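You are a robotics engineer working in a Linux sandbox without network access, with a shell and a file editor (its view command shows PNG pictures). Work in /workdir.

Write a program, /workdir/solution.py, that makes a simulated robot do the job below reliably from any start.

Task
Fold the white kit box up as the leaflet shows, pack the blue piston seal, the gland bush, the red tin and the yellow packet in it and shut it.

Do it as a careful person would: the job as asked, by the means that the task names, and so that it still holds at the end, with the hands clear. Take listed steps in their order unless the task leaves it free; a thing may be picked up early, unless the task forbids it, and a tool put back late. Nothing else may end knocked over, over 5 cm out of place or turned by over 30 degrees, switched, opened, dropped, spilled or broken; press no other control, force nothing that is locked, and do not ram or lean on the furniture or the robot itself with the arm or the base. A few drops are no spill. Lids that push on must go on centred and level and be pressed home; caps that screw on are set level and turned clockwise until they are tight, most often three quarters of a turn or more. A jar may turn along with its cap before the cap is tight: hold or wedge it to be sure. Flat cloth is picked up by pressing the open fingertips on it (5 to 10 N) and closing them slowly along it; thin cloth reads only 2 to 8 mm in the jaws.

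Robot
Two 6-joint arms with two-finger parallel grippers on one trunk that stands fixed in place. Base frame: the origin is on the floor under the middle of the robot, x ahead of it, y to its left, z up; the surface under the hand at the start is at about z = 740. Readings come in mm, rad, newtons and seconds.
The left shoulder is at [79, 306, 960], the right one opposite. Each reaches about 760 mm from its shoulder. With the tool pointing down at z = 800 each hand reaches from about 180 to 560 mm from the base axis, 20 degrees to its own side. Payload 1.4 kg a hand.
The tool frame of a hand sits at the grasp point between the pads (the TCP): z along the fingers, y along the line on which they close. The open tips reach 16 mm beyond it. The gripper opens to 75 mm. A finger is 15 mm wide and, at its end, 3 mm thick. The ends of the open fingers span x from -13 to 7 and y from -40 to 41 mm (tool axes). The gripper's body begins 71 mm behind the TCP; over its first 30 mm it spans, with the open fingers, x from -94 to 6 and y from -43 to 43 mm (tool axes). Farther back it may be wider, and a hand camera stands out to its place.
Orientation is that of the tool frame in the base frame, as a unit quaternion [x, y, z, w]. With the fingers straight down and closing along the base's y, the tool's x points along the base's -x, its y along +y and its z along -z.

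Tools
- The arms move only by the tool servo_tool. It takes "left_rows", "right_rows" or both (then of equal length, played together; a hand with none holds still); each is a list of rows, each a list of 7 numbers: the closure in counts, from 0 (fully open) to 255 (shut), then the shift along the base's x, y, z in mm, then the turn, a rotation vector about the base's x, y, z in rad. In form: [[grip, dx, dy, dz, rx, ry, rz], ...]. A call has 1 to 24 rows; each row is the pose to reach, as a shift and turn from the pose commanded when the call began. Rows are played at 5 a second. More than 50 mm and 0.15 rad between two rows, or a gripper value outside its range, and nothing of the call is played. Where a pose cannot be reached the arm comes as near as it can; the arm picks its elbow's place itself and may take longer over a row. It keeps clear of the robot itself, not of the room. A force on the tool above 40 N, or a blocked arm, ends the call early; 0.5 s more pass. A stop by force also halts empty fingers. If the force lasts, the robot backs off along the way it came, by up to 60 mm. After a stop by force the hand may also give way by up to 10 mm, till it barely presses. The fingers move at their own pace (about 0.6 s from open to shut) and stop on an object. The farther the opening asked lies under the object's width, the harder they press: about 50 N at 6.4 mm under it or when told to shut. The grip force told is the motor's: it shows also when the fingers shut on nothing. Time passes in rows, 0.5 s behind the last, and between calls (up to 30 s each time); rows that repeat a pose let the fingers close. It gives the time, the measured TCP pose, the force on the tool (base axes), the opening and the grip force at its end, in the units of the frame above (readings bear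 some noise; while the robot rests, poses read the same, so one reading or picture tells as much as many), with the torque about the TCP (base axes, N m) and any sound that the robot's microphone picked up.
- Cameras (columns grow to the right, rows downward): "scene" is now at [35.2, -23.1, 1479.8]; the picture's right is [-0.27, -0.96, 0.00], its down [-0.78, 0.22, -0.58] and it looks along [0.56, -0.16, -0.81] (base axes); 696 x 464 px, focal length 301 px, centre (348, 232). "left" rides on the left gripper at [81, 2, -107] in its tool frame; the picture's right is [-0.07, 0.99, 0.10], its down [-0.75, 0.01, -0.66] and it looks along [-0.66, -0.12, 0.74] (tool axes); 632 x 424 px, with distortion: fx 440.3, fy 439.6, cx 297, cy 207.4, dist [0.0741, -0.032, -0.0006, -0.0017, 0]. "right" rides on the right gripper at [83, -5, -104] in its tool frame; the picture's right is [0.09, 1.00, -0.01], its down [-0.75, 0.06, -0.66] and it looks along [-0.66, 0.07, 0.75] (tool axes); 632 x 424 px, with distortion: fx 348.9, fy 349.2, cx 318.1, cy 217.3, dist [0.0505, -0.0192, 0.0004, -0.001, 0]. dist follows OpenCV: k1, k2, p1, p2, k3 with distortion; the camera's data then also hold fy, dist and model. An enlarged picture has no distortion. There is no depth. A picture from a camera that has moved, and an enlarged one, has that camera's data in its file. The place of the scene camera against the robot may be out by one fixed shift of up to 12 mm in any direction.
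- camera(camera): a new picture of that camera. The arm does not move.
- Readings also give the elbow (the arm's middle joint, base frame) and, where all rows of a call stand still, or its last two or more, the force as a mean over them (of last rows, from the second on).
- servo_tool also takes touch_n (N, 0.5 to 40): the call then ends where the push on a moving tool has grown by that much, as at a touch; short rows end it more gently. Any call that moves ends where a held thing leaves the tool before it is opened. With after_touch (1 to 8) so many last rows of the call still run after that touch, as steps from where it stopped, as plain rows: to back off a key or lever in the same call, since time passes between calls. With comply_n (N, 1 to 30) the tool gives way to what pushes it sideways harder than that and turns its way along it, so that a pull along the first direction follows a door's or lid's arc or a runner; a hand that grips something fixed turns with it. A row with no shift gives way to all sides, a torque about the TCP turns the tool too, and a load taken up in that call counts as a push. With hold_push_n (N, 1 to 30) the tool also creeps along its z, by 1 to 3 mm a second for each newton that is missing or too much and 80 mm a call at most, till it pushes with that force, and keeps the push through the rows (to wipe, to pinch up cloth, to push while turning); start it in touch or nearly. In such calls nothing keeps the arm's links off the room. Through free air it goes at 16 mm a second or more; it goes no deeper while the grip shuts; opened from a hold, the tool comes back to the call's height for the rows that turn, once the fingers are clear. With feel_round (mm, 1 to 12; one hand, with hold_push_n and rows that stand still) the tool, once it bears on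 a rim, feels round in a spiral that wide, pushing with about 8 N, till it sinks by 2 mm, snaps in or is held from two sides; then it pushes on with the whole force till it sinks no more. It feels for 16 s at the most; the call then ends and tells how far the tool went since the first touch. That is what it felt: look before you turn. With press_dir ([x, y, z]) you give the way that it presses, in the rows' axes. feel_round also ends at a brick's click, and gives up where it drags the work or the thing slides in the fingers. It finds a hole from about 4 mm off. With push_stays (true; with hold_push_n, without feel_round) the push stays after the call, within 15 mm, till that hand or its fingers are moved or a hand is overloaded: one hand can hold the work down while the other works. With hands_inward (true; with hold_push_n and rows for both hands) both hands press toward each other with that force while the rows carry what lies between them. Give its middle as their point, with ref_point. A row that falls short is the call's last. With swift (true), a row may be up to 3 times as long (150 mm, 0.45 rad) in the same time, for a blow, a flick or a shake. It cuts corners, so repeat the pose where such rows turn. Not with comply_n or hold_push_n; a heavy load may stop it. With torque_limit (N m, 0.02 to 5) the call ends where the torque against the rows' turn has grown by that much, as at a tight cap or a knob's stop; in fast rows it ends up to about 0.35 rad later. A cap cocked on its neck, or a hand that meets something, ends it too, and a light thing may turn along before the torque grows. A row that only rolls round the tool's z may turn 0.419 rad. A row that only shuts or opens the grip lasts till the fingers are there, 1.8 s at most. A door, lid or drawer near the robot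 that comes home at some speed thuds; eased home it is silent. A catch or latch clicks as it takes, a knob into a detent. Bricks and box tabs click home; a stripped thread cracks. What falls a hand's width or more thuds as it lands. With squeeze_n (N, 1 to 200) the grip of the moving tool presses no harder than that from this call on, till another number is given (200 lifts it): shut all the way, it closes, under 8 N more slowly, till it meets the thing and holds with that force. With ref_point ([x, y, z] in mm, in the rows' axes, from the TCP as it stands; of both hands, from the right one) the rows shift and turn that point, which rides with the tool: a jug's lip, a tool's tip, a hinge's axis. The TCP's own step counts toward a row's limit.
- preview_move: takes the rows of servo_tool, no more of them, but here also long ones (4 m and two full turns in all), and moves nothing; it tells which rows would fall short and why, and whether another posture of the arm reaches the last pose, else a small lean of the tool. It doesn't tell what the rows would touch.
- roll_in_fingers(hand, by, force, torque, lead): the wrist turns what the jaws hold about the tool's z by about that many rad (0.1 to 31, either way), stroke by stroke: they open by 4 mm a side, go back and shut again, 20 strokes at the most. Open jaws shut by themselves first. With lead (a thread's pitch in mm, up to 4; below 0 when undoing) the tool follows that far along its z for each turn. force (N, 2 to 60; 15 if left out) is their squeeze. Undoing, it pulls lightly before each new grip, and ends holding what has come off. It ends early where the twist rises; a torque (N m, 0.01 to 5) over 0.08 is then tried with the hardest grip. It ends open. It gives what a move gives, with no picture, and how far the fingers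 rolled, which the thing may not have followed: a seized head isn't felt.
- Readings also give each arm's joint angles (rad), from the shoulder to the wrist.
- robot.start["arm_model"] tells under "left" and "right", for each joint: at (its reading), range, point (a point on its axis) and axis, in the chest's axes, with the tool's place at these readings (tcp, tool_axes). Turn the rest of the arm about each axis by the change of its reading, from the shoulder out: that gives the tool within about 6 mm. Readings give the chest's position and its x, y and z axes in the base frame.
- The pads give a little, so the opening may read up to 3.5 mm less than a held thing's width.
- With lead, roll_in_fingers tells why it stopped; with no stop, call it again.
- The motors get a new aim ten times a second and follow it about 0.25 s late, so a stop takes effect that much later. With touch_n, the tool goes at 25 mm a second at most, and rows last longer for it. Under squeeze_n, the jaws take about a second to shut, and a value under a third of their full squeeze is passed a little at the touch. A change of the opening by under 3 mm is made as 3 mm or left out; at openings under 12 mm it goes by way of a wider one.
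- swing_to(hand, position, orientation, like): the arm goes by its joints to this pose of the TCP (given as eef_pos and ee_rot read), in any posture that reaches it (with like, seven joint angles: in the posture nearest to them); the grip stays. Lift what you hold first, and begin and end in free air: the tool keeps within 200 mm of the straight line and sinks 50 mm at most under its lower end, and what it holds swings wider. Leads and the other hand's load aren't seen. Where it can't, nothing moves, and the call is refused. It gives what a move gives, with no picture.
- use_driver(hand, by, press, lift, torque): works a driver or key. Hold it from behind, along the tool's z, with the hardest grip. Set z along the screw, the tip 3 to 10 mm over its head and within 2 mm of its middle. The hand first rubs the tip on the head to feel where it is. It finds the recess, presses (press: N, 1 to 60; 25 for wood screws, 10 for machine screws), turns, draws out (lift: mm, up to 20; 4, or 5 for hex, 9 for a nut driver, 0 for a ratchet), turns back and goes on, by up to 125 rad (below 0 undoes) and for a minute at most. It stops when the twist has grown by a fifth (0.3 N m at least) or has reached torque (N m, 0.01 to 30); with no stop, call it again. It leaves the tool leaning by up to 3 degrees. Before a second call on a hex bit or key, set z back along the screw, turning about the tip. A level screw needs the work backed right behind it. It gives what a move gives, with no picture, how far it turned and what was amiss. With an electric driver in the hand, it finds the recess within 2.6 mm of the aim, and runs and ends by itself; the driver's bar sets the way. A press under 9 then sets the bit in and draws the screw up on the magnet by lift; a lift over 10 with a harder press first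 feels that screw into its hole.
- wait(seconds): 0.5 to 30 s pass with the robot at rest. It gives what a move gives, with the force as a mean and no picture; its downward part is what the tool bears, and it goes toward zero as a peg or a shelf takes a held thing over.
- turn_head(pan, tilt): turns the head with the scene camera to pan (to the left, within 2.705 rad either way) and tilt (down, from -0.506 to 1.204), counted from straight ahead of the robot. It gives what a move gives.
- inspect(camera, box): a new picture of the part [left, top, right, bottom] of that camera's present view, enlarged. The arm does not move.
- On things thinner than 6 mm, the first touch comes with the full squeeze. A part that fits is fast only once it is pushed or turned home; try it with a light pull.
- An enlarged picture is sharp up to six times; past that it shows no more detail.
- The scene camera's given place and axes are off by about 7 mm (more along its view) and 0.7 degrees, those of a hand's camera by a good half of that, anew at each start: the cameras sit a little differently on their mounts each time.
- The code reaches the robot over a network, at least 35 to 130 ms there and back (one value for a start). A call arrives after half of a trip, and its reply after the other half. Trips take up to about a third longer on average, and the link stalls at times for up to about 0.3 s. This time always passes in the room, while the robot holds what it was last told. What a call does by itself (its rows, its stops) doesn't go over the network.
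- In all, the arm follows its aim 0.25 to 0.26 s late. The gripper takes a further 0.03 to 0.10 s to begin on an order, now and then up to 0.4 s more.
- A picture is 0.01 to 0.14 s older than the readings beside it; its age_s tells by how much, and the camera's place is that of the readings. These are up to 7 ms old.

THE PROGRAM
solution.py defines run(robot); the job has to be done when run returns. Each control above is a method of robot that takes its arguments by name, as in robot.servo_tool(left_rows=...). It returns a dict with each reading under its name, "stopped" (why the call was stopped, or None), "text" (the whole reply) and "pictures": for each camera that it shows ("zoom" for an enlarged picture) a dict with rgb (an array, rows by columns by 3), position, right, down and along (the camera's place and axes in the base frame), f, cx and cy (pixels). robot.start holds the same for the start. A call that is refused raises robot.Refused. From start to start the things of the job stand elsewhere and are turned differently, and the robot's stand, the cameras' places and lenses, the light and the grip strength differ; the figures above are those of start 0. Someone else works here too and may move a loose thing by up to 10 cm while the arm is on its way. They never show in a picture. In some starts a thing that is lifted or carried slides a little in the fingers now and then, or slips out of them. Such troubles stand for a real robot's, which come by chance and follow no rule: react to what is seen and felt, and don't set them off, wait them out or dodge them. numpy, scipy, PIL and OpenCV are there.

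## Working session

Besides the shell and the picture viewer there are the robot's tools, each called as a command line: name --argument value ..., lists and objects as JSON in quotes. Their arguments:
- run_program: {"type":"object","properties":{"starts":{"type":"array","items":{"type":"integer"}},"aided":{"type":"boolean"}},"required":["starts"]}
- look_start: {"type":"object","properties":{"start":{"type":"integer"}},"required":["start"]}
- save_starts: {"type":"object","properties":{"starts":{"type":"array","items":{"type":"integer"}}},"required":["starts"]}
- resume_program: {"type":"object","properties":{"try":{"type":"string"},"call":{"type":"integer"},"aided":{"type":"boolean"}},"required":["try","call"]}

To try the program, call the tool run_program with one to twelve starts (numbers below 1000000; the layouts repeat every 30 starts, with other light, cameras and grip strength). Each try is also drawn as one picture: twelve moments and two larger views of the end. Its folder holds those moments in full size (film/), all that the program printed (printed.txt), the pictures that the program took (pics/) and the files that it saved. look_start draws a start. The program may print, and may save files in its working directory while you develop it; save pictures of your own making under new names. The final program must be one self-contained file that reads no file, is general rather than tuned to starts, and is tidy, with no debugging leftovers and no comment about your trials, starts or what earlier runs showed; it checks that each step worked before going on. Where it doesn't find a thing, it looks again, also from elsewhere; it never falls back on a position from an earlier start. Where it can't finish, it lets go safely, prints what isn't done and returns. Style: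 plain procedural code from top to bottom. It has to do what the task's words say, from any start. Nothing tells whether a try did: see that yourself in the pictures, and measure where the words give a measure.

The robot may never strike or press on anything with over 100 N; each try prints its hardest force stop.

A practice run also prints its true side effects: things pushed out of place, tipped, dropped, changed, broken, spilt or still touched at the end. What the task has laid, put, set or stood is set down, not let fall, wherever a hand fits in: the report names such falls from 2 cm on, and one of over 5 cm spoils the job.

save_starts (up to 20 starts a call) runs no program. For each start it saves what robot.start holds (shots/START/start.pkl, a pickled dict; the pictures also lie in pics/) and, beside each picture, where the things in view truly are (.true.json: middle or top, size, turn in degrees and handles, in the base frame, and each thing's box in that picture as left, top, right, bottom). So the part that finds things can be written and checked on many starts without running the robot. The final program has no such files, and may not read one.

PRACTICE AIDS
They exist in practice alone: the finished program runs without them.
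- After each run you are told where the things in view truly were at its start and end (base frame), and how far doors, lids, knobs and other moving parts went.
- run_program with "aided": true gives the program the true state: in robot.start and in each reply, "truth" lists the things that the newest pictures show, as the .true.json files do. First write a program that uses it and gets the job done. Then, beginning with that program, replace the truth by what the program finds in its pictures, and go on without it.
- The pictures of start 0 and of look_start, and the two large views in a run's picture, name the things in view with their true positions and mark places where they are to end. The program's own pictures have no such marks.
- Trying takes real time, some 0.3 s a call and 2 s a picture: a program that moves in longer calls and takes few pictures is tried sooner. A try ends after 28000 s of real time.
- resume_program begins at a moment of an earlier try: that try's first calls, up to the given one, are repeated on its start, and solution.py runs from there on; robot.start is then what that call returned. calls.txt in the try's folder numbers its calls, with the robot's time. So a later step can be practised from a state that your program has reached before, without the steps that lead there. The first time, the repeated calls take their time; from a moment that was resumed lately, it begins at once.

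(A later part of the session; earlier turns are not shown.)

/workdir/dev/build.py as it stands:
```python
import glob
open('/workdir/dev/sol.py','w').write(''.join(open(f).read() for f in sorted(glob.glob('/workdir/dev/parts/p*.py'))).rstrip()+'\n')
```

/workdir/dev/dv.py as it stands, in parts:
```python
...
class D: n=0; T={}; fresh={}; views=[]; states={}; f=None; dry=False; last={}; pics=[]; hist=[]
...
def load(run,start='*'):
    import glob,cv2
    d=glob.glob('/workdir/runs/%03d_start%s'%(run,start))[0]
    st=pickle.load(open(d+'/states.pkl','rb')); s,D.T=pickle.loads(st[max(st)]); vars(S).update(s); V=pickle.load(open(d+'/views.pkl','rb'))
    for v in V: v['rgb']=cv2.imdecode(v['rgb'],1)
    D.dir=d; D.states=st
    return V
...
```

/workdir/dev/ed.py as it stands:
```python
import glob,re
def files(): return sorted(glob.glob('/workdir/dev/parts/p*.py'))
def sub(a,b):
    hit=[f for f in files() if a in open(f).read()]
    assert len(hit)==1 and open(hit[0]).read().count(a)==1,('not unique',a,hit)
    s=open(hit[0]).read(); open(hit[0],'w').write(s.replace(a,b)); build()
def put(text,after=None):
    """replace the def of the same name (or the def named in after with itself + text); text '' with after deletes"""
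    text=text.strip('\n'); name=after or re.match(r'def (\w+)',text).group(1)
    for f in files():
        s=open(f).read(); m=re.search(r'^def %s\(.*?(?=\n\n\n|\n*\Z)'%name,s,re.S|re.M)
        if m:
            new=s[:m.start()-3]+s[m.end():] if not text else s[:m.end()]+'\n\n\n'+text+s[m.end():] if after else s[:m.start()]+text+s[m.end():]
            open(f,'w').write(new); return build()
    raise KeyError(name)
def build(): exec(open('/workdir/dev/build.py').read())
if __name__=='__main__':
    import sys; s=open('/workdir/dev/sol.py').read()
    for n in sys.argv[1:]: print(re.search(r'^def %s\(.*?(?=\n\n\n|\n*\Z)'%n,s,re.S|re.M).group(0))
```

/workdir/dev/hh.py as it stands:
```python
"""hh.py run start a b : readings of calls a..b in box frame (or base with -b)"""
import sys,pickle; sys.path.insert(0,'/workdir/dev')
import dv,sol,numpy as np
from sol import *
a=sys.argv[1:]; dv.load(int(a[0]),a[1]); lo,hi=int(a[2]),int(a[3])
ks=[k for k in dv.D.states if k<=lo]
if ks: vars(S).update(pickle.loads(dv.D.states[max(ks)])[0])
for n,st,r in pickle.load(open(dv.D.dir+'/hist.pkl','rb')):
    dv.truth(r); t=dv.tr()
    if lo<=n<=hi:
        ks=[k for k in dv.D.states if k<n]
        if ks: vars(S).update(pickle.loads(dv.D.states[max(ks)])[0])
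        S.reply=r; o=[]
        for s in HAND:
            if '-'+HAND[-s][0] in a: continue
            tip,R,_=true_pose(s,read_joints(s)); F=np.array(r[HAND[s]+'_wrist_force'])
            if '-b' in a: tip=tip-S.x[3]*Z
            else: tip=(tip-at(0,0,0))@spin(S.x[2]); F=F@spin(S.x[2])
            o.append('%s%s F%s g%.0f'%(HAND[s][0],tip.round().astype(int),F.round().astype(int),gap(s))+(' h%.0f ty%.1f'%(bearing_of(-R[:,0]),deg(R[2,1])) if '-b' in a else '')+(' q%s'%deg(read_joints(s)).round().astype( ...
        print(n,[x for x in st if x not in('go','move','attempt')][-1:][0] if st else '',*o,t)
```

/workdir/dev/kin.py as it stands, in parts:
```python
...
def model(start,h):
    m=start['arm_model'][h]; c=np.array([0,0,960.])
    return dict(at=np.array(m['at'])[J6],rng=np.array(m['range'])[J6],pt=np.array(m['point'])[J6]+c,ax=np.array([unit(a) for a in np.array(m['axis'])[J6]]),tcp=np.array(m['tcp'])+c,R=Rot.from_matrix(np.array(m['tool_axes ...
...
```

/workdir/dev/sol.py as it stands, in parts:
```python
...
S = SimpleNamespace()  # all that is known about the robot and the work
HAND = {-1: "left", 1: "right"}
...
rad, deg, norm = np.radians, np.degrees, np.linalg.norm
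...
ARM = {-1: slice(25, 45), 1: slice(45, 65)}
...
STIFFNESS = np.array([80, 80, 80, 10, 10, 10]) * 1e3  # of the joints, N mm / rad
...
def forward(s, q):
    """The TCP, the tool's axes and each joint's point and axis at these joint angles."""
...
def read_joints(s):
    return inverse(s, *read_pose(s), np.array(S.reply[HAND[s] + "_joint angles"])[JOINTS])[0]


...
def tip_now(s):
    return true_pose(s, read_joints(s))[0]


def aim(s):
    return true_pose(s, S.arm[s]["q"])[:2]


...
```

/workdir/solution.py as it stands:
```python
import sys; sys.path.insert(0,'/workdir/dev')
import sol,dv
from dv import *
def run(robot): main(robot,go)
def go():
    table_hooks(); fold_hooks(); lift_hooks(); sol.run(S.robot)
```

```bash
cd /workdir && python3 dev/lg.py 83
```

```text
== start0 place [420 -100 -96]; 
  PRINT advance_blank: the yellow packet is not in the jaws
 ; pickg39; pickg48; D; T; pickg48; pickg41; D; T; D; T; pickg39; D; T; T; D; ^27; 408:L9; ^57; 428:L50; 464:L91 LF-39 LB-39; ^31; 491:R10; ^82; 511:R46; 545:R90 RF-39 RB-39; 568:R91 RF91 RB90; 593:L92 LF91 LB90; ^6; 622:F1 T0; ^13; 644:F2 T26; 649lt; 661:F42 T26; 681 roll_front t664 [427 -104 -94 0] F88 T98 I54; 687lt; clickclick; 704:F89; 710 tip_box t695 [343 -48 -89 13] T86 I95; 720 raise_lid t711 [346 -48 -89 0] B88 Lid9 RW4; 738 twist_wings t740 [344 -57 -85 0] B34 Lid0 LW54 RW60; 741:B34 LW54 RW60; 
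  SHORT 751 ['twist_flap'] r row 17: joint 4 at its end (1 is at the shoulder); short by 6.0 mm and 0.052 rad; no clear
 ; 759 twist_flap t771 [345 -57 -85 0] B38 Lid5 Fl59; 761:B38 Fl60/?; 768:B33 rock33; 796:LW97 rock33; 807:B33 rock33; 845:RW65 rock33; 856:B33 rock33; 898:RW65 rock33; 909:B33 rock33; 951:RW65 rock33; 962:B33 rock33; 1004:RW65 rock33; 1015:B33 rock33; 1057:RW65 rock33; 
  PRINT Gave up because the lid's right wing does not stay up. 
 ; 1069 end real1275 t1054 [358 -56 -85 33] B33 Lid0 LW97 RW65
== start1 place [430 0 -90]; pickg53; 68lt; pickg36; D; T; T; D; T; D; ^27; 227:L9; ^87; 249:L57; 283:L91 LF-39 LB-39; ^34; 310:R11; ^38; 326:R16; 360:R90 RF-39 RB-39; 383:R91 RF91 RB90; 408:L91 LF91 LB90; ^9; 439:F1 T0; ^12; 470:F0 T25; 485:F42 T25; 505 roll_front t469 [443 2 -97 0] F88 T97 I55; 509lt; clickclick; 528:F89; 534 tip_box t500 [342 5 -90 13] T86 I95; 546 raise_lid t516 [346 5 -90 0] B86 Lid9 RW4; 564 twist_wings t544 [350 0 -89 0] B36 Lid0 LW55 RW58; 567:B36 LW55 RW58; 
  SHORT 577 ['twist_flap'] r row 17: joint 4 at its end (1 is at the shoulder); short by 5.0 mm and 0.035 rad; no clear
 ; 585 twist_flap t574 [350 -1 -89 0] B38 Lid5 Fl59; 587:B38 Fl60/?; 594:B34 rock34; 624:LW96 rock34; 635:B34 rock34 0.55; 667:RW64 rock34 0.57; 678:B34 rock34 0.52; 725:RW64 rock34; 
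  PRINT Gave up because the box is not to be seen. 
 ; 752 end real982 t755 [364 0 -89 34] B34 Lid0 LW96 RW64
== start10 place [430 0 -90]; pickg41; D; T; D; ^19; 152:L5; ^37; 172:L15; 206:L89 LF-39 LB-39; ^64; 233:R44; 269:R89 RF-38 RB-38; 292:R90 RF90 RB90; 317:L90 LF90 LB83/90; 
  SHORT 321 ['lift_edge'] l row 14: the arm would meet the other arm; short by 11.0 mm and 0.087 rad; another posture 
 ; ^6; 373:LB89 F0 T0; 
  SHORT 388 ['lift_edge'] l row 1: the arm would meet the other arm; short by 6.0 mm and 0.017 rad; no clear posture r
 ; ^4; 425:LB89 F0 T0; 428:LB89; 
  SHORT 443 ['lift_edge'] l row 1: the arm would meet the other arm; short by 6.0 mm and 0.0 rad; no clear posture rea
 ; ^4; 476:LB89 F0 T0; 
  SHORT 489 ['lift_edge'] l row 1: the arm would meet the other arm; short by 7.0 mm and 0.0 rad; no clear posture rea
 ; ^3; 526:LB89 F1 T0; 529:LB89; 
  SHORT 544 ['lift_edge'] l row 1: the arm would meet the other arm; short by 8.0 mm and 0.017 rad; no clear posture r
 ; ^6; 580:LB89 F20/29 T17/1 0.52; 583:LB89; 595:LB89 F44 T24/1 I0/19; 615 roll_front t421 [464 -20 -97 0] F90 T12 I135; 641:F52 T26/13 I72/80; 664 roll_front t464 [466 -15 -97 0] F47 T16 I108; 703:F40/? T72/? I28/?; 708:F46 T72/14 I28/80; 730 roll_front t527 [448 -5 -97 0] L83 LF26 F2 T11 I72; 
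  PRINT Gave up because the box is not to be seen. 
 ; 777 end real785 t571 [447 -4 -96 0] L81 LF36 F9
== start12 place [452 -20 -90]; 
  19 unsteady -1 0.91
 ; pickg36; pickg44; T; pickg44; pickg36; T; D; T; D; ^24; 271:L10; ^40; 289:L17; 323:L89 LF-39 LB-39; ^25; 348:R9; ^40; 366:R17; 400:R90 RF-39 RB-39; 423:R91 RF91 RB90; 448:L90 LF91 LB90; ^9; 
  SHORT 478 ['lift_front'] l row 4: the arm would meet the other arm; short by 3.0 mm and 0.07 rad; no clear posture re
 ; 487:F0 T13; ^28; 
  SHORT 500 ['look_at_front'] l row 2: the arm would meet the other arm; short by 14.0 mm and 0.017 rad; another posture o
 ; 504:F14 T16; 509lt; 521:F41 T28/17 I6; 541 roll_front t481 [459 -33 -94 0] F88 T97 I57; 545lt; clickclick; 566:F89; 572 tip_box t513 [344 -9 -89 14] T86 I94; 584 raise_lid t530 [348 -10 -89 0] B89 Lid9 RW4; 602 twist_wings t557 [345 -21 -86 0] B37 Lid0 LW53 RW60; 605:B37 LW53 RW60; 
  SHORT 615 ['twist_flap'] r row 17: joint 4 at its end (1 is at the shoulder); short by 6.0 mm and 0.052 rad; no clear
 ; 623 twist_flap t586 [346 -22 -86 0] Lid6 Fl60; 625:B38 Fl61/?; 632:B34 rock34; 660:LW96 rock34; 671:B34 rock34; 713:RW65 rock34; 724:B34 rock34 0.50; 756:RW65 rock34; 766:B34 rock34 0.51; 800:RW65 rock34; 810:B34 rock34 0.51; 844:RW65 rock34; 854:B34 rock34 0.54; 896:B34 RW65 rock34; 
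  PRINT Gave up because the lid's right wing does not stay up. 
 ; 906 end real1120 t842 [360 -21 -86 34] B34 Lid0 LW96 RW65
== start14 place [430 0 -90]; 67lt; pickg38; pickg48; pickg46; D; T; D; T; D; ^18; 286:L3; ^38; 310:L17; 344:L89 LF-38 LB-38; ^26; 371:R11; ^52; 391:R46; 425:R90 RF-38 RB-38; 448:R90 RF90 RB89; 473:L89 LF90 LB89; ^10; 
  SHORT 505 ['lift_front'] l row 5: the arm would meet the other arm; short by 9.0 mm and 0.0 rad; no clear posture rea
 ; 513:F1 T21; 518lt; 530:F43 T24; 550 roll_front t461 [437 -15 -94 0] F88 T97 I59; 554lt; clickclick; 573:F89; 579 tip_box t490 [347 -6 -91 14] T85 I96; 591 raise_lid t505 [351 -6 -91 0] B90 Lid9 RW4; 
  NOTE 597 the left forearm leant on something, up to 8 N
 ; 609 twist_wings t531 [350 -16 -89 0] B38 Lid0 LW55 RW58; 612:B38 LW55 RW58; 
  SHORT 622 ['twist_flap'] r row 17: joint 4 at its end (1 is at the shoulder); short by 6.0 mm and 0.052 rad; no clear
 ; 630 twist_flap t560 [351 -17 -89 0] Fl59; 632:B38 Fl59/?; 639:B34 rock34; 669:LW94 rock34; 680:B34 rock34; 722:RW63 rock34; 733:B34 rock34; 767:RW63 rock34; 788:B34 rock34; 797:B34 rock34; 825:RW93 rock34 0.57; 840:B33/?; pickg48; pickg39; pickg46; 
  PRINT carry_in: the yellow packet is not where it was seen
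 ; 988:B33/?; 1036 shut_lid t918 [338 -8 -89 0] T88 I91 B88 Lid95 Fl84; 1041:B89/? Lid95; 
  PRINT The box is folded, packed and shut.
 ; 1043 end real1189 t927 [338 -8 -89 0]
== start18 place [420 -130 -102]; 
  PRINT advance_blank: the gland bush is not in the jaws
 ; pickg39; T; D; ^22; 164:L5; ^70; 186:L53; 222:L90 LF-38 LB-38; ^26; 245:R8; ^95; 267:R49; 301:R90 RF-39 RB-39; 324:L87 R91 RF90 RB90; 329:L87; 349:L91 LF90 LB90; ^9; 
  SHORT 379 ['lift_front'] l row 6: the arm would meet the other arm; short by 13.0 mm and 0.0 rad; no clear posture re
 ; 386:F0 T10; ^24; 404:F10 T16; 409lt; 421:F42 T30/18 0.54; 441 roll_front t382 [427 -124 -104 0] F90 T98 I55; 445lt; clickclick; 468:F89; 474 tip_box t415 [348 -63 -90 15] T84 I96; 484 raise_lid t430 [352 -63 -90 0] B90 Lid9 RW4; 502 twist_wings t457 [347 -69 -87 0] B35 Lid0 LW53 RW60; 505:B35 LW53 RW60; 522 twist_flap t487 [347 -69 -87 0] B38 Lid5 Fl64; 524:B38 Fl65/?; 531:B33 rock33; 559:LW93 rock33; 570:B33 rock33 0.51; 600:RW65 rock33 0.52; 610:B33 rock33 0.56; 642:RW65 rock33 0.52; 652:B33 rock33; 682:RW65 rock33; 694:B33 rock33; 724:RW95 rock33; 739:B32/?; pickg53; pickg39; pickg45; pickg38; 918:B35; 966 shut_lid t878 [334 -61 -88 0] B88 Lid95 Fl84; 971:B90/? Lid95; 
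  PRINT The box is folded, packed and shut.
 ; 973 end real1159 t887 [334 -61 -88 0]
== start2 place [440 0 -90]; 41lt; pickg36; D; T; ^46; 146:L20; 182:L91 LF-39 LB-39; ^41; 209:R17; 243:R90 RF-39 RB-39; 266:R91 RF91 RB90; 291:L90 LF91 LB90; ^9; 318:F0 T28; 323lt; 335:F41 T28; 355 roll_front t332 [453 0 -93 0] F88 T97 I55; 361lt; clickclick; 380:F89; 386 tip_box t366 [352 5 -89 14] T88 I93; 398 raise_lid t382 [357 5 -89 0] B90 Lid8 RW4; 416 twist_wings t410 [352 -5 -85 0] B38 Lid0 LW54 RW60; 419:B38 LW54 RW60; 422:LW54; 
  SHORT 429 ['twist_flap'] r row 17: joint 4 at its end (1 is at the shoulder); short by 4.0 mm and 0.035 rad; no clear
 ; 437 twist_flap t440 [352 -5 -85 0] Lid2 Fl62; 439:B39 Fl60/?; 446:B35 LW54 rock35 0.57; 472:LW93 rock35; 483:B35 rock35; 519:RW65 rock35; 530:B35 rock35; 572:RW65 rock35; 583:B35 rock35; 623:RW65 rock35; 634:B35 rock35; 668:RW65 rock35; 679:B35 rock35; 719:RW65 rock35; 
  PRINT Gave up because the lid's right wing does not stay up. 
 ; 731 end real920 t710 [368 -3 -85 35] B35 Lid0 LW93 RW65 Fl58
== start3 place [430 -120 -93]; pickg45; pickg41; 
  PRINT advance_blank: the gland bush is not in the jaws
 ; pickg40; T; T; T; pickg45; D; ^19; 288:L5; ^54; 306:L53; 336:L87 LF-38 LB-38; ^23; 361:R8; ^52; 381:R42; 417:R89 RF-38 RB-38; 440:R90 RF90 RB89; 465:L88 LF90 LB90; ^8; 
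  SHORT 487 ['lift_front'] l row 3: the arm would meet the other arm; short by 5.0 mm and 0.105 rad; no clear posture r
 ; 498:F0 T14; ^12; 510:F2 T19; 515lt; 527:F40 T21; 547 roll_front t475 [429 -113 -92 0] F88 T97 I56; 549lt; clickclick; 572:F89; 578 tip_box t506 [346 -61 -89 15] T87 I93; 590 raise_lid t522 [349 -60 -89 0] B90 Lid9 RW4; 608 twist_wings t549 [350 -62 -89 0] B37 Lid0 LW54 RW59; 611:B37 LW54 RW59; 
  SHORT 621 ['twist_flap'] r row 17: joint 4 at its end (1 is at the shoulder); short by 9.0 mm and 0.07 rad; no clear 
 ; 629 twist_flap t578 [350 -62 -89 0] B39 Lid6 Fl57; 631:B39 Fl59/?; 638:B34 rock35; 664:LW93 rock35; 675:B34 rock34; 
  STOP 699 stopped in row 2 (right hand): the force on the tool passed its limit at 40 N 
 ; fold_wing:; 718:RW65 0.38; 727:B34 rock34; 757:RW93 rock34; 772:B34/?; pickg53; pickg40; pickg46; pickg41; 950:B36; 
  SHORT 981 ['shut_lid'] l row 2: the arm would meet the other arm; short by 4.0 mm and 0.017 rad; no clear posture r
 ; 1000 shut_lid t903 [351 -45 -85 0] T90 I90 B90 Lid62 Fl24; 1005:T83/90 I97/90 B61/? Lid92/? 0.51; 
  PRINT Gave up because the lid does not stay shut. 
 ; 1013 end real1155 t917 [350 -45 -85 0]
== start7 place [430 0 -90]; pickg39; T; D; ^27; 146:L8; ^75; 166:L47; 200:L89 LF-37 LB-37; ^25; 225:R8; ^39; 245:R37; 283:R90 RF-38 RB-38; 306:R91 RF90 RB89; 331:L89 LF90 LB89; 
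  SHORT 335 ['lift_edge'] l row 14: the arm would meet the other arm; short by 13.0 mm and 0.105 rad; no clear posture
 ; ^1; 395:F0 T0; 
  SHORT 396 ['lift_edge'] l row 5: the arm would meet the other arm; short by 9.0 mm and 0.017 rad; another posture of
 ; ^2; 449:F0 T0; 
  SHORT 459 ['lift_edge'] l row 1: the arm would meet the other arm; short by 3.0 mm and 0.0 rad; no clear posture rea
 ; ^2; 507:F0 T1; 
  SHORT 521 ['lift_edge'] l row 1: the arm would meet the other arm; short by 6.0 mm and 0.0 rad; no clear posture rea
 ; ^4; 560:F23/33 T19/1; 
  STOP 565 stopped in row 12 (left hand): the force on the tool passed its limit at 40 N 
 ; raise_front:; 575:F22 T24/1 I0/22; 590:F42 T33/1 0.51; 610 roll_front t407 [467 -3 -95 0] F85 I130; 636:F52 T57/38 I58/74; 659 roll_front t448 [454 6 -95 0] L85 LF29 F1 T29 I60; 687:L90/82 LF92/57 F37/13 T17/30 I28/60 0.54; 711 roll_front t494 [453 8 -95 0] L80 I58; 739:L90/79 LF92/55 F40/13 T30 I11/58 0.52; 762 roll_front t538 [452 10 -94 0]; 790:LF92/54 F13 T44/30 I37/57 0.55; 813 roll_front t584 [451 11 -94 0] L84 LF27; 841:L90/82 F20/13 T29 I59; 864 roll_front t630 [451 12 -94 0] LF31 I60; 892:L90/81 RF93/86 F21/13 T30 I59; 
  PRINT Gave up because the front wall's tabs do not click home. 
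 ; 902 end real913 t666 [451 13 -94 0] L81 LF54 F13
== start9 place [430 0 -90]; 
  20 unsteady 1 0.86
 ; pickg38; pickg47; T; D; ^27; 181:L9; ^64; 203:L51; 239:L90 LF-38 LB-38; ^54; 264:R42; 298:R90 RF-38 RB-38; 321:R90 RF90 RB90; 346:L91 LF90 LB90; 
  SHORT 374 ['lift_edge'] l row 1: the arm would meet the other arm; short by 4.0 mm and 0.017 rad; no clear posture r
 ; ^10; 396:F0 T24; 401lt; 413:F42 T26; 433 roll_front t368 [440 -4 -95 0] F89 T97 I56; 437lt; 439lt; clickclick; 464:F89; 470 tip_box t406 [345 -1 -90 14] T85 I96; 482 raise_lid t422 [350 -1 -89 0] B88 Lid8 RW4; 500 twist_wings t449 [348 -4 -90 0] B37 Lid0 LW55 RW57; 503:B37 LW55 RW57; 520 twist_flap t479 [348 -4 -90 0] Lid4 Fl64; 522:B38 Fl65/?; 529:B33 rock33; 557:LW93 rock33; 568:B33 rock33; 596:RW93 rock33; 611:B32/?; pickg50; pickg37; pickg47; pickg38; 778:B35; 826 shut_lid t752 [336 1 -90 0] B89 Lid95 Fl85; 831:B89/? Lid95; 
  PRINT The box is folded, packed and shut.
 ; 833 end real997 t762 [336 1 -90 0]
```

```bash
cd /workdir && python3 dev/hh.py 83 2 447 519 -q | cut -c1-200; python3 dev/hh.py 83 9 569 596 -r -q
```

```text
448 fold_wing l[-107  199   17] F[-1 -2  1] g0 q[ 9 50 90  9 64 26] r[ 23 167  -1] F[ 1 -1 18] g0 q[24 63 66 28 68 23] [367, -3, -85, 35] 
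450 crank l[-95 200  23] F[-1  2 -2] g0 q[11 50 89  9 64 28] r[ 23 167  -1] F[ 1 -1 18] g0 q[24 63 66 28 68 23] [367, -3, -85, 35] LW64
452 crank l[-92 199  23] F[-2 -2  0] g0 q[12 50 88 12 66 28] r[ 23 167  -1] F[ 0 -1 19] g0 q[24 63 66 28 68 23] [367, -3, -85, 35] LW72
454 crank l[-89 198  24] F[-3 -2  1] g0 q[12 50 88 11 66 29] r[ 23 167  -1] F[ 0 -2 19] g0 q[24 62 66 28 68 23] [367, -3, -85, 35] LW78
456 crank l[-85 198  24] F[-4 -5  0] g0 q[12 50 87 12 66 29] r[ 23 167  -1] F[ 2 -1 18] g0 q[24 63 66 28 68 23] [367, -3, -85, 35] LW87
458 crank l[-81 198  24] F[-6 -3  1] g0 q[13 51 87 12 66 29] r[ 23 167  -1] F[ 1 -2 19] g0 q[24 63 66 28 68 23] [367, -3, -85, 35] LW99
460 crank l[-76 198  23] F[-6 -5  3] g0 q[13 51 87 12 66 30] r[ 23 167  -1] F[ 1 -2 19] g0 q[24 62 66 28 68 23] [367, -3, -85, 35] LW110
462 crank l[-71 198  21] F[-6 -3  4] g0 q[14 52 86 11 66 30] r[ 23 167  -1] F[ 1 -2 19] g0 q[24 63 66 28 68 23] [367, -3, -85, 35] LW125
464 crank l[-65 197  14] F[-4 -3  5] g0 q[15 53 86 10 67 31] r[ 23 167  -1] F[ 1 -3 19] g0 q[24 63 66 28 68 23] [367, -3, -85, 35] LW149
466 crank l[-65 197   3] F[-2 -1 16] g0 q[15 54 85 10 68 31] r[ 23 167  -1] F[ 1 -1 19] g0 q[24 63 66 28 68 23] [367, -3, -85, 35] LW172
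468 crank l[-93 197  64] F[ 1  2 -1] g0 q[11 45 87 17 65 28] r[ 23 166  -1] F[ 1 -2 19] g0 q[24 63 66 28 68 23] [367, -3, -85, 35] LW93
470 fold_wing l[-170   89  110] F[-1 -4 -1] g75 q[14 35 86 55 77 -7] r[ 22 166  -1] F[ 1 -2 20] g0 q[24 63 66 28 68 23] [367, -3, -85, 35] 
474 let_lid_up l[-170   90  110] F[-1 -2  1] g75 q[14 35 86 55 77 -7] r[125  95 140] F[ 0  2 -1] g0 q[13 30 91 40 65 12] [367, -3, -85, 35] 
476 let_lid_up l[-170   90  111] F[-1 -3  0] g75 q[14 35 86 55 77 -7] r[163  88 154] F[-1  3  1] g0 q[ 8 27 91 44 64  7] [367, -3, -85, 35] 
478 park l[-170   90  111] F[ 0 -2  0] g75 q[14 35 86 55 77 -7] r[193 -29  87] F[1 0 1] g75 q[ 23  23 110  47  91 -16] [367, -3, -85, 35] 
480 lay_lid l[-21 161  61] F[-2 -2  1] g0 q[22 46 84 21 71 35] r[192 -29  87] F[-1  1 -1] g75 q[ 23  23 110  47  91 -16] [367, -3, -85, 35] 
482 lay_lid l[-22 177   1] F[ 2 -1 14] g0 q[21 57 79 17 71 34] r[192 -29  87] F[-1  2  0] g75 q[ 23  23 110  47  91 -16] [367, -3, -85, 35] 
485 fold_wing l[-22 177   0] F[ 1  0 15] g0 q[21 57 79 17 71 34] r[110 192   3] F[ 1 -5  2] g0 q[13 60 72 23 63 15] [367, -3, -85, 35] 
487 crank l[-22 177   0] F[ 1  0 14] g0 q[21 57 79 17 71 34] r[ 93 191   8] F[ 0 -2 -1] g0 q[14 60 72 23 62 16] [367, -3, -85, 35] 
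489 crank l[-22 177   0] F[ 0 -1 14] g0 q[21 57 79 17 71 34] r[ 89 192  14] F[ 1  0 -1] g0 q[14 59 72 23 62 17] [367, -3, -85, 35] RW67
491 crank l[-22 177   0] F[ 2  0 15] g0 q[21 57 79 17 71 34] r[ 87 192  14] F[ 1  1 -1] g0 q[15 59 72 23 64 18] [367, -3, -85, 35] RW71
493 crank l[-22 177   0] F[ 1  0 14] g0 q[21 57 79 17 71 34] r[ 87 191  12] F[2 1 0] g0 q[15 59 72 23 64 18] [367, -3, -85, 35] 
495 crank l[-22 177   0] F[ 0 -1 15] g0 q[21 57 79 17 71 34] r[ 86 191  13] F[ 2  1 -1] g0 q[16 59 72 23 65 18] [367, -3, -85, 35] 
497 crank l[-22 177   0] F[ 0 -1 15] g0 q[21 57 79 17 71 34] r[ 86 191  12] F[ 2 -1 -1] g0 q[16 59 72 23 65 18] [367, -3, -85, 35] RW72
499 crank l[-22 177   0] F[ 1  0 14] g0 q[21 57 79 17 71 34] r[ 85 191  12] F[ 4 -1  0] g0 q[16 59 72 23 65 18] [367, -3, -85, 35] 
501 crank l[-22 177   0] F[ 1  0 15] g0 q[21 57 79 17 71 34] r[ 85 191  12] F[5 1 1] g0 q[16 59 72 23 65 19] [367, -3, -85, 35] 
503 crank l[-22 177   0] F[ 1 -1 15] g0 q[21 57 79 17 71 34] r[ 84 191  12] F[ 5 -1  1] g0 q[16 59 72 23 65 19] [367, -3, -85, 35] 
505 crank l[-22 177   0] F[ 2 -1 15] g0 q[21 57 79 17 71 34] r[ 83 191  11] F[ 5 -1  1] g0 q[16 59 72 23 65 19] [367, -3, -85, 35] RW77
507 crank l[-22 177   0] F[ 0  0 14] g0 q[21 57 79 17 71 34] r[ 83 191  10] F[6 0 2] g0 q[16 59 72 23 66 19] [367, -3, -85, 35] 
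509 crank l[-22 177   0] F[ 2  0 14] g0 q[21 57 79 17 71 34] r[ 82 190   7] F[ 6 -4  3] g0 q[16 60 72 23 66 19] [367, -3, -85, 35] 
511 crank l[-22 177   0] F[ 1 -2 14] g0 q[21 57 79 17 71 34] r[ 81 189   3] F[ 6 -3  5] g0 q[17 60 72 23 66 19] [367, -3, -85, 35] 
513 crank l[-22 177   0] F[ 1 -1 15] g0 q[21 57 79 17 71 34] r[ 83 188  -2] F[ 6  0 20] g0 q[17 61 69 25 67 20] [367, -3, -85, 35] 
515 crank l[-22 177   0] F[ 0 -1 15] g0 q[21 57 79 17 71 33] r[ 94 186  35] F[ 0  4 -2] g0 q[15 56 71 28 65 17] [367, -3, -85, 35] RW74
517 fold_wing l[-22 177   1] F[ 0 -1 15] g0 q[21 57 79 17 71 34] r[171  82  97] F[ 0 -1  0] g75 q[ 16  43  75  59  80 -18] [367, -3, -85, 35] RW65
570 fold_wing r[111 199  14] F[ 1 -3  1] g0 q[11 56 80 17 65 24] [361, -4, -90, 33] 
572 crank r[ 95 199  19] F[ 0  2 -3] g0 q[12 56 80 17 64 26] [361, -4, -90, 33] RW61
574 crank r[ 91 199  22] F[1 0 0] g0 q[13 56 79 17 66 26] [361, -4, -90, 33] RW69
576 crank r[ 89 199  21] F[ 1 -1 -1] g0 q[14 56 79 18 67 27] [361, -4, -90, 33] RW71
578 crank r[ 86 198  23] F[ 3 -1  0] g0 q[14 56 79 18 67 27] [361, -4, -90, 33] RW81
580 crank r[ 84 198  23] F[3 1 0] g0 q[14 56 79 18 67 27] [361, -4, -90, 33] RW86
582 crank r[ 80 198  23] F[ 3 -1  1] g0 q[15 56 79 18 67 27] [361, -4, -90, 33] RW97
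584 crank r[ 75 198  22] F[ 5 -4  3] g0 q[15 56 79 17 67 28] [361, -4, -90, 33] RW109
586 crank r[ 71 198  19] F[ 6 -3  4] g0 q[16 57 78 17 68 29] [361, -4, -90, 33] RW122
588 crank r[ 66 197  14] F[ 5 -2  6] g0 q[16 58 77 17 68 29] [361, -4, -90, 33] RW146
590 crank r[ 65 197   3] F[ 4 -2 19] g0 q[16 59 76 17 69 30] [361, -4, -90, 33] RW172
592 crank r[ 95 193  59] F[-1  0 -2] g0 q[13 51 79 24 66 26] [361, -4, -90, 33] RW93
594 fold_wing r[173  90 107] F[ 2 -4  0] g75 q[ 15  40  79  58  80 -11] [361, -4, -90, 33] 
```

```bash
cd /workdir && python3 dev/ed.py settle; cat > /tmp/sag.py <<'E'
import sys,pickle,glob; sys.path.insert(0,'/workdir/dev')
import dv,sol,numpy as np
from sol import *
for st in (2,9,0,7,10):
    dv.load(83,st)
    for s in HAND:
        E=[];L=[];T=[]
        for k,b in sorted(dv.D.states.items()):
            vars(S).update(pickle.loads(b)[0])
            if S.arm[s]['push'].any() or aim(s)[0][2]-S.x[3]<45: continue
            q=S.arm[s]['q']; e=read_joints(s)-q
            p,R,points,lines=forward(s,q)
            lever=(np.cross(p+R@[-40,0,-130]-points,-Z)*lines).sum(1)
            E.append(e); L.append(lever/STIFFNESS); T.append(tip_now(s)-aim(s)[0])
        E,L,T=map(np.array,(E,L,T))
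        m=(E*L).sum(0)/((L*L).sum(0)+1e-9)
        print(st,s,len(E),'mean e mrad',E.mean(0)*1e3,'sd',E.std(0)*1e3,'N',m,'res',(E-L*m).std(0)*1e3,'tip',T.mean(0),T.std(0))
E
python3 /tmp/sag.py
```

```text
def settle(s):
    """Make up for what friction has left between the fingertips and their aim."""
    tip, R = aim(s)
    for _ in range(2):
        if norm(tip - tip_now(s)) > 2.5:
            go(s, (aim(s)[0] + np.clip(.8 * (tip - tip_now(s)), -6, 6), R))
2 -1 16 mean e mrad [-0.2  0.9  0.6  3.   0.1 -0.7] sd [2.  5.1 7.6 5.5 3.8 3.5] N [ 0.   0.2  0.2 -0.5 -1.9 24.2] res [2.  5.1 7.6 5.3 3.3 3. ] tip [-1.   0.6 -0.3] [1.  1.1 0.9]
2 1 22 mean e mrad [  9.1   7.1  26.6 -14.7  22.5   9.3] sd [ 8.   9.1 21.  16.3 16.8 11.7] N [  0.    1.4   8.7  -1.3  23.5 -34.8] res [ 8.   9.5 21.  16.9 19.  12.6] tip [-5.6 -2.2 -8.6] [3.7 1.9 6.3]
9 -1 24 mean e mrad [-0.8  1.6  1.9 -0.3  1.7 -3.8] sd [3.3 4.1 6.9 5.7 3.3 4.5] N [ 0.   0.4  0.7 -0.8  0.3  8. ] res [3.3 4.1 7.  5.6 3.3 4.6] tip [-0.9  0.8 -0.9] [1.1 0.9 1. ]
9 1 21 mean e mrad [ 1.7  2.7  6.8 -4.7  9.3 -0.2] sd [ 2.2  5.9 10.8  7.2  7.1  3.3] N [ 0.   0.6  2.4 -0.3  4.6 19.9] res [ 2.2  6.  10.8  7.2  8.   3. ] tip [-1.5 -1.6 -2.4] [1.6 1.3 1.4]
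0 -1 18 mean e mrad [-1.1  1.   4.2 -1.9  0.1 -3.4] sd [1.7 3.2 4.5 4.1 4.2 2.7] N [ 0.   0.2  1.4 -0.7  0.7 25. ] res [1.7 3.1 4.5 3.9 4.2 3.3] tip [-0.6  1.  -1.3] [0.7 0.9 0.9]
0 1 23 mean e mrad [  3.3   6.3  24.8 -18.6  25.9   1.7] sd [ 2.8  4.  20.7 18.8 20.5  6.2] N [ 0.   1.4  8.5  2.3 24.2 11.7] res [ 2.8  4.2 20.6 18.1 23.3  5.9] tip [-3.9 -4.  -7.9] [2.8 3.5 5.8]
7 -1 31 mean e mrad [-0.4  0.9  1.1  0.6  0.5 -2.1] sd [4.5 4.9 7.4 5.6 3.3 5.7] N [ 0.   0.2  0.4  5.2 -0.2  1.9] res [4.5 4.9 7.4 5.3 3.3 5.7] tip [-0.6  0.6 -0.5] [1.4 1.9 1.4]
7 1 16 mean e mrad [-0.3  3.  -2.2  2.6  2.  -1.2] sd [ 2.   7.  10.3  8.2  4.4  3.5] N [ 0.   0.7 -0.8  2.4  2.4 16.4] res [ 2.   6.9 10.3  7.4  4.4  3.4] tip [-0.3 -0.4 -0.8] [1.6 0.6 2.1]
10 -1 23 mean e mrad [ 3.   5.7  4.6 -8.   1.4  2.4] sd [ 3.   3.9  7.2 13.1  3.9  4.8] N [ 0.   1.3  1.5 -2.   0.8 44.3] res [ 3.   3.8  7.3 13.4  3.9  3.4] tip [-1.1 -0.7 -2.9] [0.8 1.1 2.4]
10 1 10 mean e mrad [-0.3  2.2  0.2  3.4  2.2 -1.8] sd [1.9 3.7 4.5 5.5 6.8 2.1] N [ 0.   0.5  0.1  7.2 -7.  22.2] res [1.9 3.6 4.5 5.3 5.7 1.9] tip [-1.3 -0.8 -0.6] [1.3 0.7 0.9]
```

```bash
cd /workdir && cat > /tmp/sag.py <<'E'
import sys,pickle,glob; sys.path.insert(0,'/workdir/dev')
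import dv,sol,numpy as np
from sol import *
for st,s in ((2,1),(9,1),(18,1),(10,-1),(3,-1)):
    dv.load(83,st); o=[]; last=0*Z
    for k,b in sorted(dv.D.states.items()):
        vars(S).update(pickle.loads(b)[0])
        if S.arm[s]['push'].any() or aim(s)[0][2]-S.x[3]<45: continue
        e=(tip_now(s)-aim(s)[0])
        if norm(e-last)>2.5: o.append('%d:%s'%(k,e.round().astype(int))); last=e
    print(st,s,*o)
E
python3 /tmp/sag.py;  python3 dev/hh.py 83 2 423 437 -r -q;  python3 dev/hh.py 83 18 506 522 -r -q; python3 - <<'E'
import sys; sys.path.insert(0,'/workdir/dev')
import dv,sol,numpy as np
dv.load(83,2); print(np.degrees(sol.S.model[1]['range']))
E
```

```text
2 1 209:[-3  1  0] 266:[ 0 -3  0] 380:[ -8  -5 -13] 439:[ -9  -3 -14] 731:[-2  2 -1]
9 1 464:[-4 -3 -3] 522:[-2 -1 -3] 596:[ 0 -3 -3] 611:[-3 -2 -3] 758:[-1 -2 -3] 778:[-3 -2 -5] 831:[-4 -4 -2] 833:[-2 -2 -4]
18 1 109:[-1 -3 -3] 145:[-1 -1 -1] 227:[2 0 3] 245:[1 1 0] 324:[ 0  2 -3] 468:[-5 -8 -9] 505:[-2 -6 -7] 600:[ -6  -7 -13] 610:[-6 -9 -9] 642:[ -4  -7 -11] 652:[-3 -9 -9] 694:[-5 -6 -7] 724:[ -6  -7 -11] 739:[-5 -6 -8] 767:[-2 -7 -4] 853:[ -6  -5 -10] 900:[-6 -6 -7] 971:[-4 -4 -6] 973:[-9 -5 -8]
10 -1 129:[-2  1 -3] 172:[0 1 0] 425:[-1 -1 -3] 580:[ 0 -3 -6] 641:[-2 -1 -7] 703:[-2  0  0]
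3 -1 306:[-2  1 -2] 336:[0 0 0] 465:[-3  2 -2] 498:[ 1  0 -2] 527:[-2  2 -2] 611:[2 0 1] 638:[-2  1 -1] 844:[-5  4 -3] 887:[-1  0 -2] 1005:[-2  2  0]
424 twist_flap r[ 46 221 110] F[-1  2  0] g60 q[12 58 69  7 30  4] [352, -5, -85, 0] 
426 twist_flap r[ 41  56 192] F[-1  1 -2] g25 q[ 27  21  91  47  52 -64] [352, -5, -85, 0] B88 Lid7
428 twist_flap r[ 42  69 192] F[ 2 -2  0] g2 q[ 26  23  89  47  53 -66] [352, -5, -85, 0] 
431 twist_flap r[ 41 169 154] F[3 0 4] g2 q[ 30  41 135 -84  74 -89] [352, -5, -85, 0] Fl116
433 twist_flap r[ 40 146 184] F[0 4 0] g25 q[ 27  18 110   2  64 -72] [352, -5, -85, 0] Lid2 Fl62
435 twist_flap r[194  67 163] F[ 1 -3 -2] g25 q[  8  25  90  54  66 -23] [352, -5, -85, 0] B39
437 twist_flap r[202  50 156] F[ 0 -3  0] g25 q[ 4 34 80 67 64 -6] [352, -5, -85, 0] 
507 hold r[122  99 124] F[-1  2  0] g25 q[  5  19 112  22  65  -5] [347, -69, -87, 0] 
510 twist_flap r[ 52 235 111] F[ 1  6 -1] g60 q[ 3 62 58 29 27  2] [347, -69, -87, 0] 
512 twist_flap r[ 45  61 198] F[0 2 1] g24 q[ 15  20  91  60  50 -69] [347, -69, -87, 0] B86 Lid7
514 twist_flap r[ 46  71 198] F[ 2 -2  0] g2 q[ 15  21  89  60  51 -71] [347, -69, -87, 0] 
516 twist_flap r[ 46 181 140] F[2 2 5] g2 q[ 17  46 135 -84  64 -86] [347, -69, -87, 0] Lid5 Fl126
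518 twist_flap r[ 47 149 191] F[0 4 0] g25 q[ 15  14 113  11  57 -74] [347, -69, -87, 0] B38 Fl64
520 twist_flap r[195  72 168] F[ 0 -3 -1] g25 q[ -3  26  87  64  66 -26] [347, -69, -87, 0] 
522 twist_flap r[207  56 162] F[-1 -4 -1] g25 q[-7 36 74 78 66 -8] [347, -69, -87, 0] 
[[-148.  -88.    2.  -88.    2. -118.]
 [ 173.  118.  175.   88.  178.  118.]]
```

```bash
cd /workdir && cat dev/dr.py dev/col.py; python3 dev/hh.py 83 7 332 395 -q | cut -c1-200 | awk 'NR<8 || NR%4==0'; python3 - <<'E'
import sys; sys.path.insert(0,'/workdir/dev')
import dv,sol,numpy as np
for st in (7,10,9,2,1):
    dv.load(83,st); print(st,[sol.S.x[sol.ARM[s]][:9] for s in (-1,1)])
E
```

```text
"""dry runs of the new lib"""
import sys,pickle,traceback; sys.path.insert(0,'/workdir/dev')
import numpy as np, sol
from sol import *
from col import armcloud,adist,sub,body
np.set_printoptions(precision=1,suppress=True,linewidth=220)
W=[]
def oldm(s): m=S.model[s]; return dict(at=m['at'],pt=m['point'],ax=m['axis'],tcp=m['tcp'],R=m['R'])
def check(rows,every=3):
    tag=[x.name for x in traceback.extract_stack() if x.filename.endswith('sol.py') and x.name not in('go','move')][-1:]
    for i in sorted(set(range(0,len(rows),every))|{len(rows)-1}):
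        st=rows[i]; qc={s:a['q']+tip_jacobian(s,a['q'])@a['push']/STIFFNESS for s,a in st.items()}
        C=[[armcloud(oldm(s),q[s],st[s]['gap']) for s in HAND] for q in ({s:st[s]['q'] for s in HAND},qc)]; ks=['w1','w5','w6','cam','fore']
        for kind,lim,v in [('real',15,adist(*C[0])),('cmd',18,adist(sub(C[1][0],ks),sub(C[1][1],ks))),('body',24,min(body(c) for c in C[1])),('low',30,min((round((c[0][:,2]-c[1])[c[2]==k].min()-S.x[3]),k) for c in C[0] for k in('cam','body','w5'))),
            ('joint',1,min((round(deg(np.minimum(qc[s]-S.model[s]['range'][0],S.model[s]['range'][1]-qc[s]))[j]),s,j) for s in HAND for j in range(6)))]:
            if v[0]<lim: W.append((''.join(tag),kind,v,i))
def report():
    B={}
    for t,k,v,i in W: B[t,k]=min(B.get((t,k),v+(i,)),v+(i,))
    W.clear(); return ' ; '.join('%s %s %s'%(t,k,','.join(map(str,v))) for (t,k),v in B.items())
class Fake:
    def __init__(s): s.start=pickle.load(open('/workdir/shots/16/start.pkl','rb')); s.t=0
    def __getattr__(s,k):
        def f(**a):
            s.t+=.7+.2*len(a.get('left_rows',a.get('right_rows',[]))); return dict(s.start,stopped=None,text='')
        return f
_plan=sol.plan; _rj=sol.read_joints
def cplan(*a):
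    r=_plan(*a); check(r); return r
def setup():
    sol.read_joints=_rj; sol.begin(Fake()); sol.read_joints=lambda s:S.arm[s]['q']; sol.plan=cplan
def attempt(f):
    try: f()
    except Stuck as e: W.append(([x.name for x in traceback.extract_tb(e.__traceback__) if x.name not in('go','move','plan','cplan')][-1],'IK',(str(e)[4:],),0))
    return report()
def front_lift(s): lift_edge(s,(s*48,-74,0),(0,-1,0),96,(s,0,0),13,3.5,28)
def tray():
    for s in (-1,1):
        hold(-s,-s*15,0,28); lift_edge(s,(s*86.5,0,0),(s,0,0),44.5,(0,-1,0),15,6.5,40); fold_side(s)
        if s<0: park(1)
    for s in (1,-1):
        hold(-s,-s*33,-15,16,turn=0); fold_ear(s,-1); fold_ear(s,1); nudge_side(s); park(-1)
def front(s=-1):
    hold(-s,-s*4,28,25,ahead=3); front_lift(s); raise_front(s); S.x[[FOLD['front'],FOLD['top']]]=43,25; roll_front(s); latch_front(s)
def lid(s=1):
    S.x[FOLD['back']]=35; go(-s,(at(-s*45,-70,90),tool([s*.35,0,-1],[-s,0,0]))); tip_box(-s,S.x[:3]); raise_lid(s); twist_wings(s); hold(s,s*32,-15,20,30,5,70); twist_flap(-s)
def wings():
    S.x[FOLD['back']]=35; S.x[ROCK]=33
    lay_lid(1); fold_wing(-1); let_lid_up(1); park(1); lay_lid(-1); fold_wing(1); let_lid_up(-1); park(-1); set_tray_down(1)
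def shut(s=-1): S.x[FOLD['back']]=35; shut_lid(s)
def test(f,pose):
    setup(); S.x[:3]=pose; sol.plan=_plan
    try: park(-1,1)
    except Stuck: return 'park'
    sol.plan=cplan; return attempt(f)
from shape import *
import shape
PA={k:v[::3] for k,v in PARTS.items()}; F0=FI[::4]
def armcloud(m,q,gap):
    p,R,P,A,F=fk(m,q,True); d=dict(PA,fp=F0+[0,gap/2,0],fm=F0*[1,-1,1]-[0,gap/2,0]); out=[(k,v@R.T+p,0) for k,v in d.items()]
    w1=F[3][0]@(m['tcp']+m['R']@[-44,0,-240])+F[3][1]; w2=p+R@[-44,0,-166]; z=unit(w2-w1); x=np.cross(A[3],z)
    out+=[('fore',np.linspace(P[2],w1,8),38),('w1',[w1+15*z],53),('w5',[w1-60*x+77*z],38),('w6',[w2+57*R[:,2]],44)]
    return np.vstack([o[1] for o in out]),np.concatenate([[o[2]]*len(o[1]) for o in out]),np.array(sum([[o[0]]*len(o[1]) for o in out],[]))
def adist(a,b):
    best=(1e9,)
    for r in np.unique(b[1]):
        j=np.where(b[1]==r)[0]; d,i=cKDTree(b[0][j]).query(a[0]); d=d-r-a[1]; k=d.argmin(); best=min(best,(round(d[k]),str(a[2][k]),str(b[2][j[i[k]]])))
    return best
def sub(a,ks):
    j=np.isin(a[2],ks); return a[0][j],a[1][j],a[2][j]
def body(a):
    P=a[0]; d=np.hypot(np.maximum(P[:,0]-145,0),np.maximum(P[:,2]-870,0))
    d=np.minimum(d,np.hypot(np.maximum(np.hypot(P[:,0]-79,abs(P[:,1])-306)-70,0),np.maximum(P[:,2]-990,0)))-a[1]; d[a[2]=='fore']=999
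    return round(d.min()),str(a[2][d.argmin()])
333 hold l[-134    0   76] F[ 0  0 -1] g0 q[12 39 92 41 66 16] r[16  1 -1] F[ 0  1 27] g0 q[24 60 76 32 56  4] [441, 3, -87, 0] 
338 lift_edge l[ -20 -158   50] F[-1 -1  1] g44 q[ 61  33 104  37  97 -26] r[16  0 -1] F[ 0  2 27] g0 q[24 60 76 31 55  4] [441, 3, -87, 0] 
340 lift_edge l[ -20 -155    4] F[-1 -1  4] g44 q[ 60  39 106  29  97 -27] r[16  0 -1] F[ 0  1 27] g0 q[24 60 76 32 55  4] [441, 3, -87, 0] 
342 lift_edge l[ -20 -141    6] F[  1 -10   3] g45 q[ 59  40 105  28  99 -28] r[16  1 -1] F[ 0  2 26] g0 q[24 60 76 31 55  4] [441, 3, -88, 0] 
344 lift_edge l[ -24 -134    7] F[  0 -11   0] g45 q[ 58  40 105  29  99 -29] r[18  4 -1] F[ 1  3 26] g0 q[24 60 76 31 56  4] [447, 2, -89, 0] LB89 RB89
346 lift_edge l[ -24 -134    9] F[ -2 -11  -1] g44 q[ 58  40 104  29  99 -29] r[18  4 -1] F[ 1  3 27] g0 q[24 60 76 31 56  4] [447, 2, -89, 0] 
389 lift_front l[-29 -48  76] F[-1 -1  0] g44 q[ 38  25 113  16  75 -47] r[18  4 -1] F[ 0  2 26] g0 q[24 60 76 31 55  4] [447, 2, -89, 0] 
391 lift_front l[-29 -69 100] F[ 3  2 -1] g44 q[ 39  18 117  16  73 -46] r[18  4 -1] F[ 1  2 26] g0 q[24 60 76 31 55  4] [447, 2, -89, 0] 
7 [array([-1. ,  0.3,  0.8,  0.9, -0.3, -1. ,  2.3, -3.3,  0.5]), array([ 0.3, -0.6,  0.5, -2.5, -1.1,  1.8, -7.7, -0.5,  1.8])]
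10 [array([-0.4,  0.2,  0.3,  1.6,  0.2, -3.1,  4.6, -3.6,  0.3]), array([-0.8,  0.4,  0.1,  1.2, -2.9, -2.3,  1.8,  0.7,  0.9])]
9 [array([-0.8,  0.2,  0. ,  1.1, -1.5, -0.9,  6.5,  0.3,  0.5]), array([-0.4,  0.4,  0.6, -0.9, -1. , -1.9,  3.5,  3.9,  1.2])]
2 [array([ 0.8,  0.3, -0.1,  0.3,  2.1,  1.2, -2.4, -2.8,  0.8]), array([-0.5,  0.4,  0.3,  1.3,  0.8,  3.4, -1.4,  0.9,  0.6])]
1 [array([-0.3, -0.4,  0.5, -2.9, -0.3, -1.3, -8.4, -5. ,  1.7]), array([ 0. ,  0.3,  0.2,  1.7,  1.6, -0.9,  9.7,  2.4, -0.4])]
```

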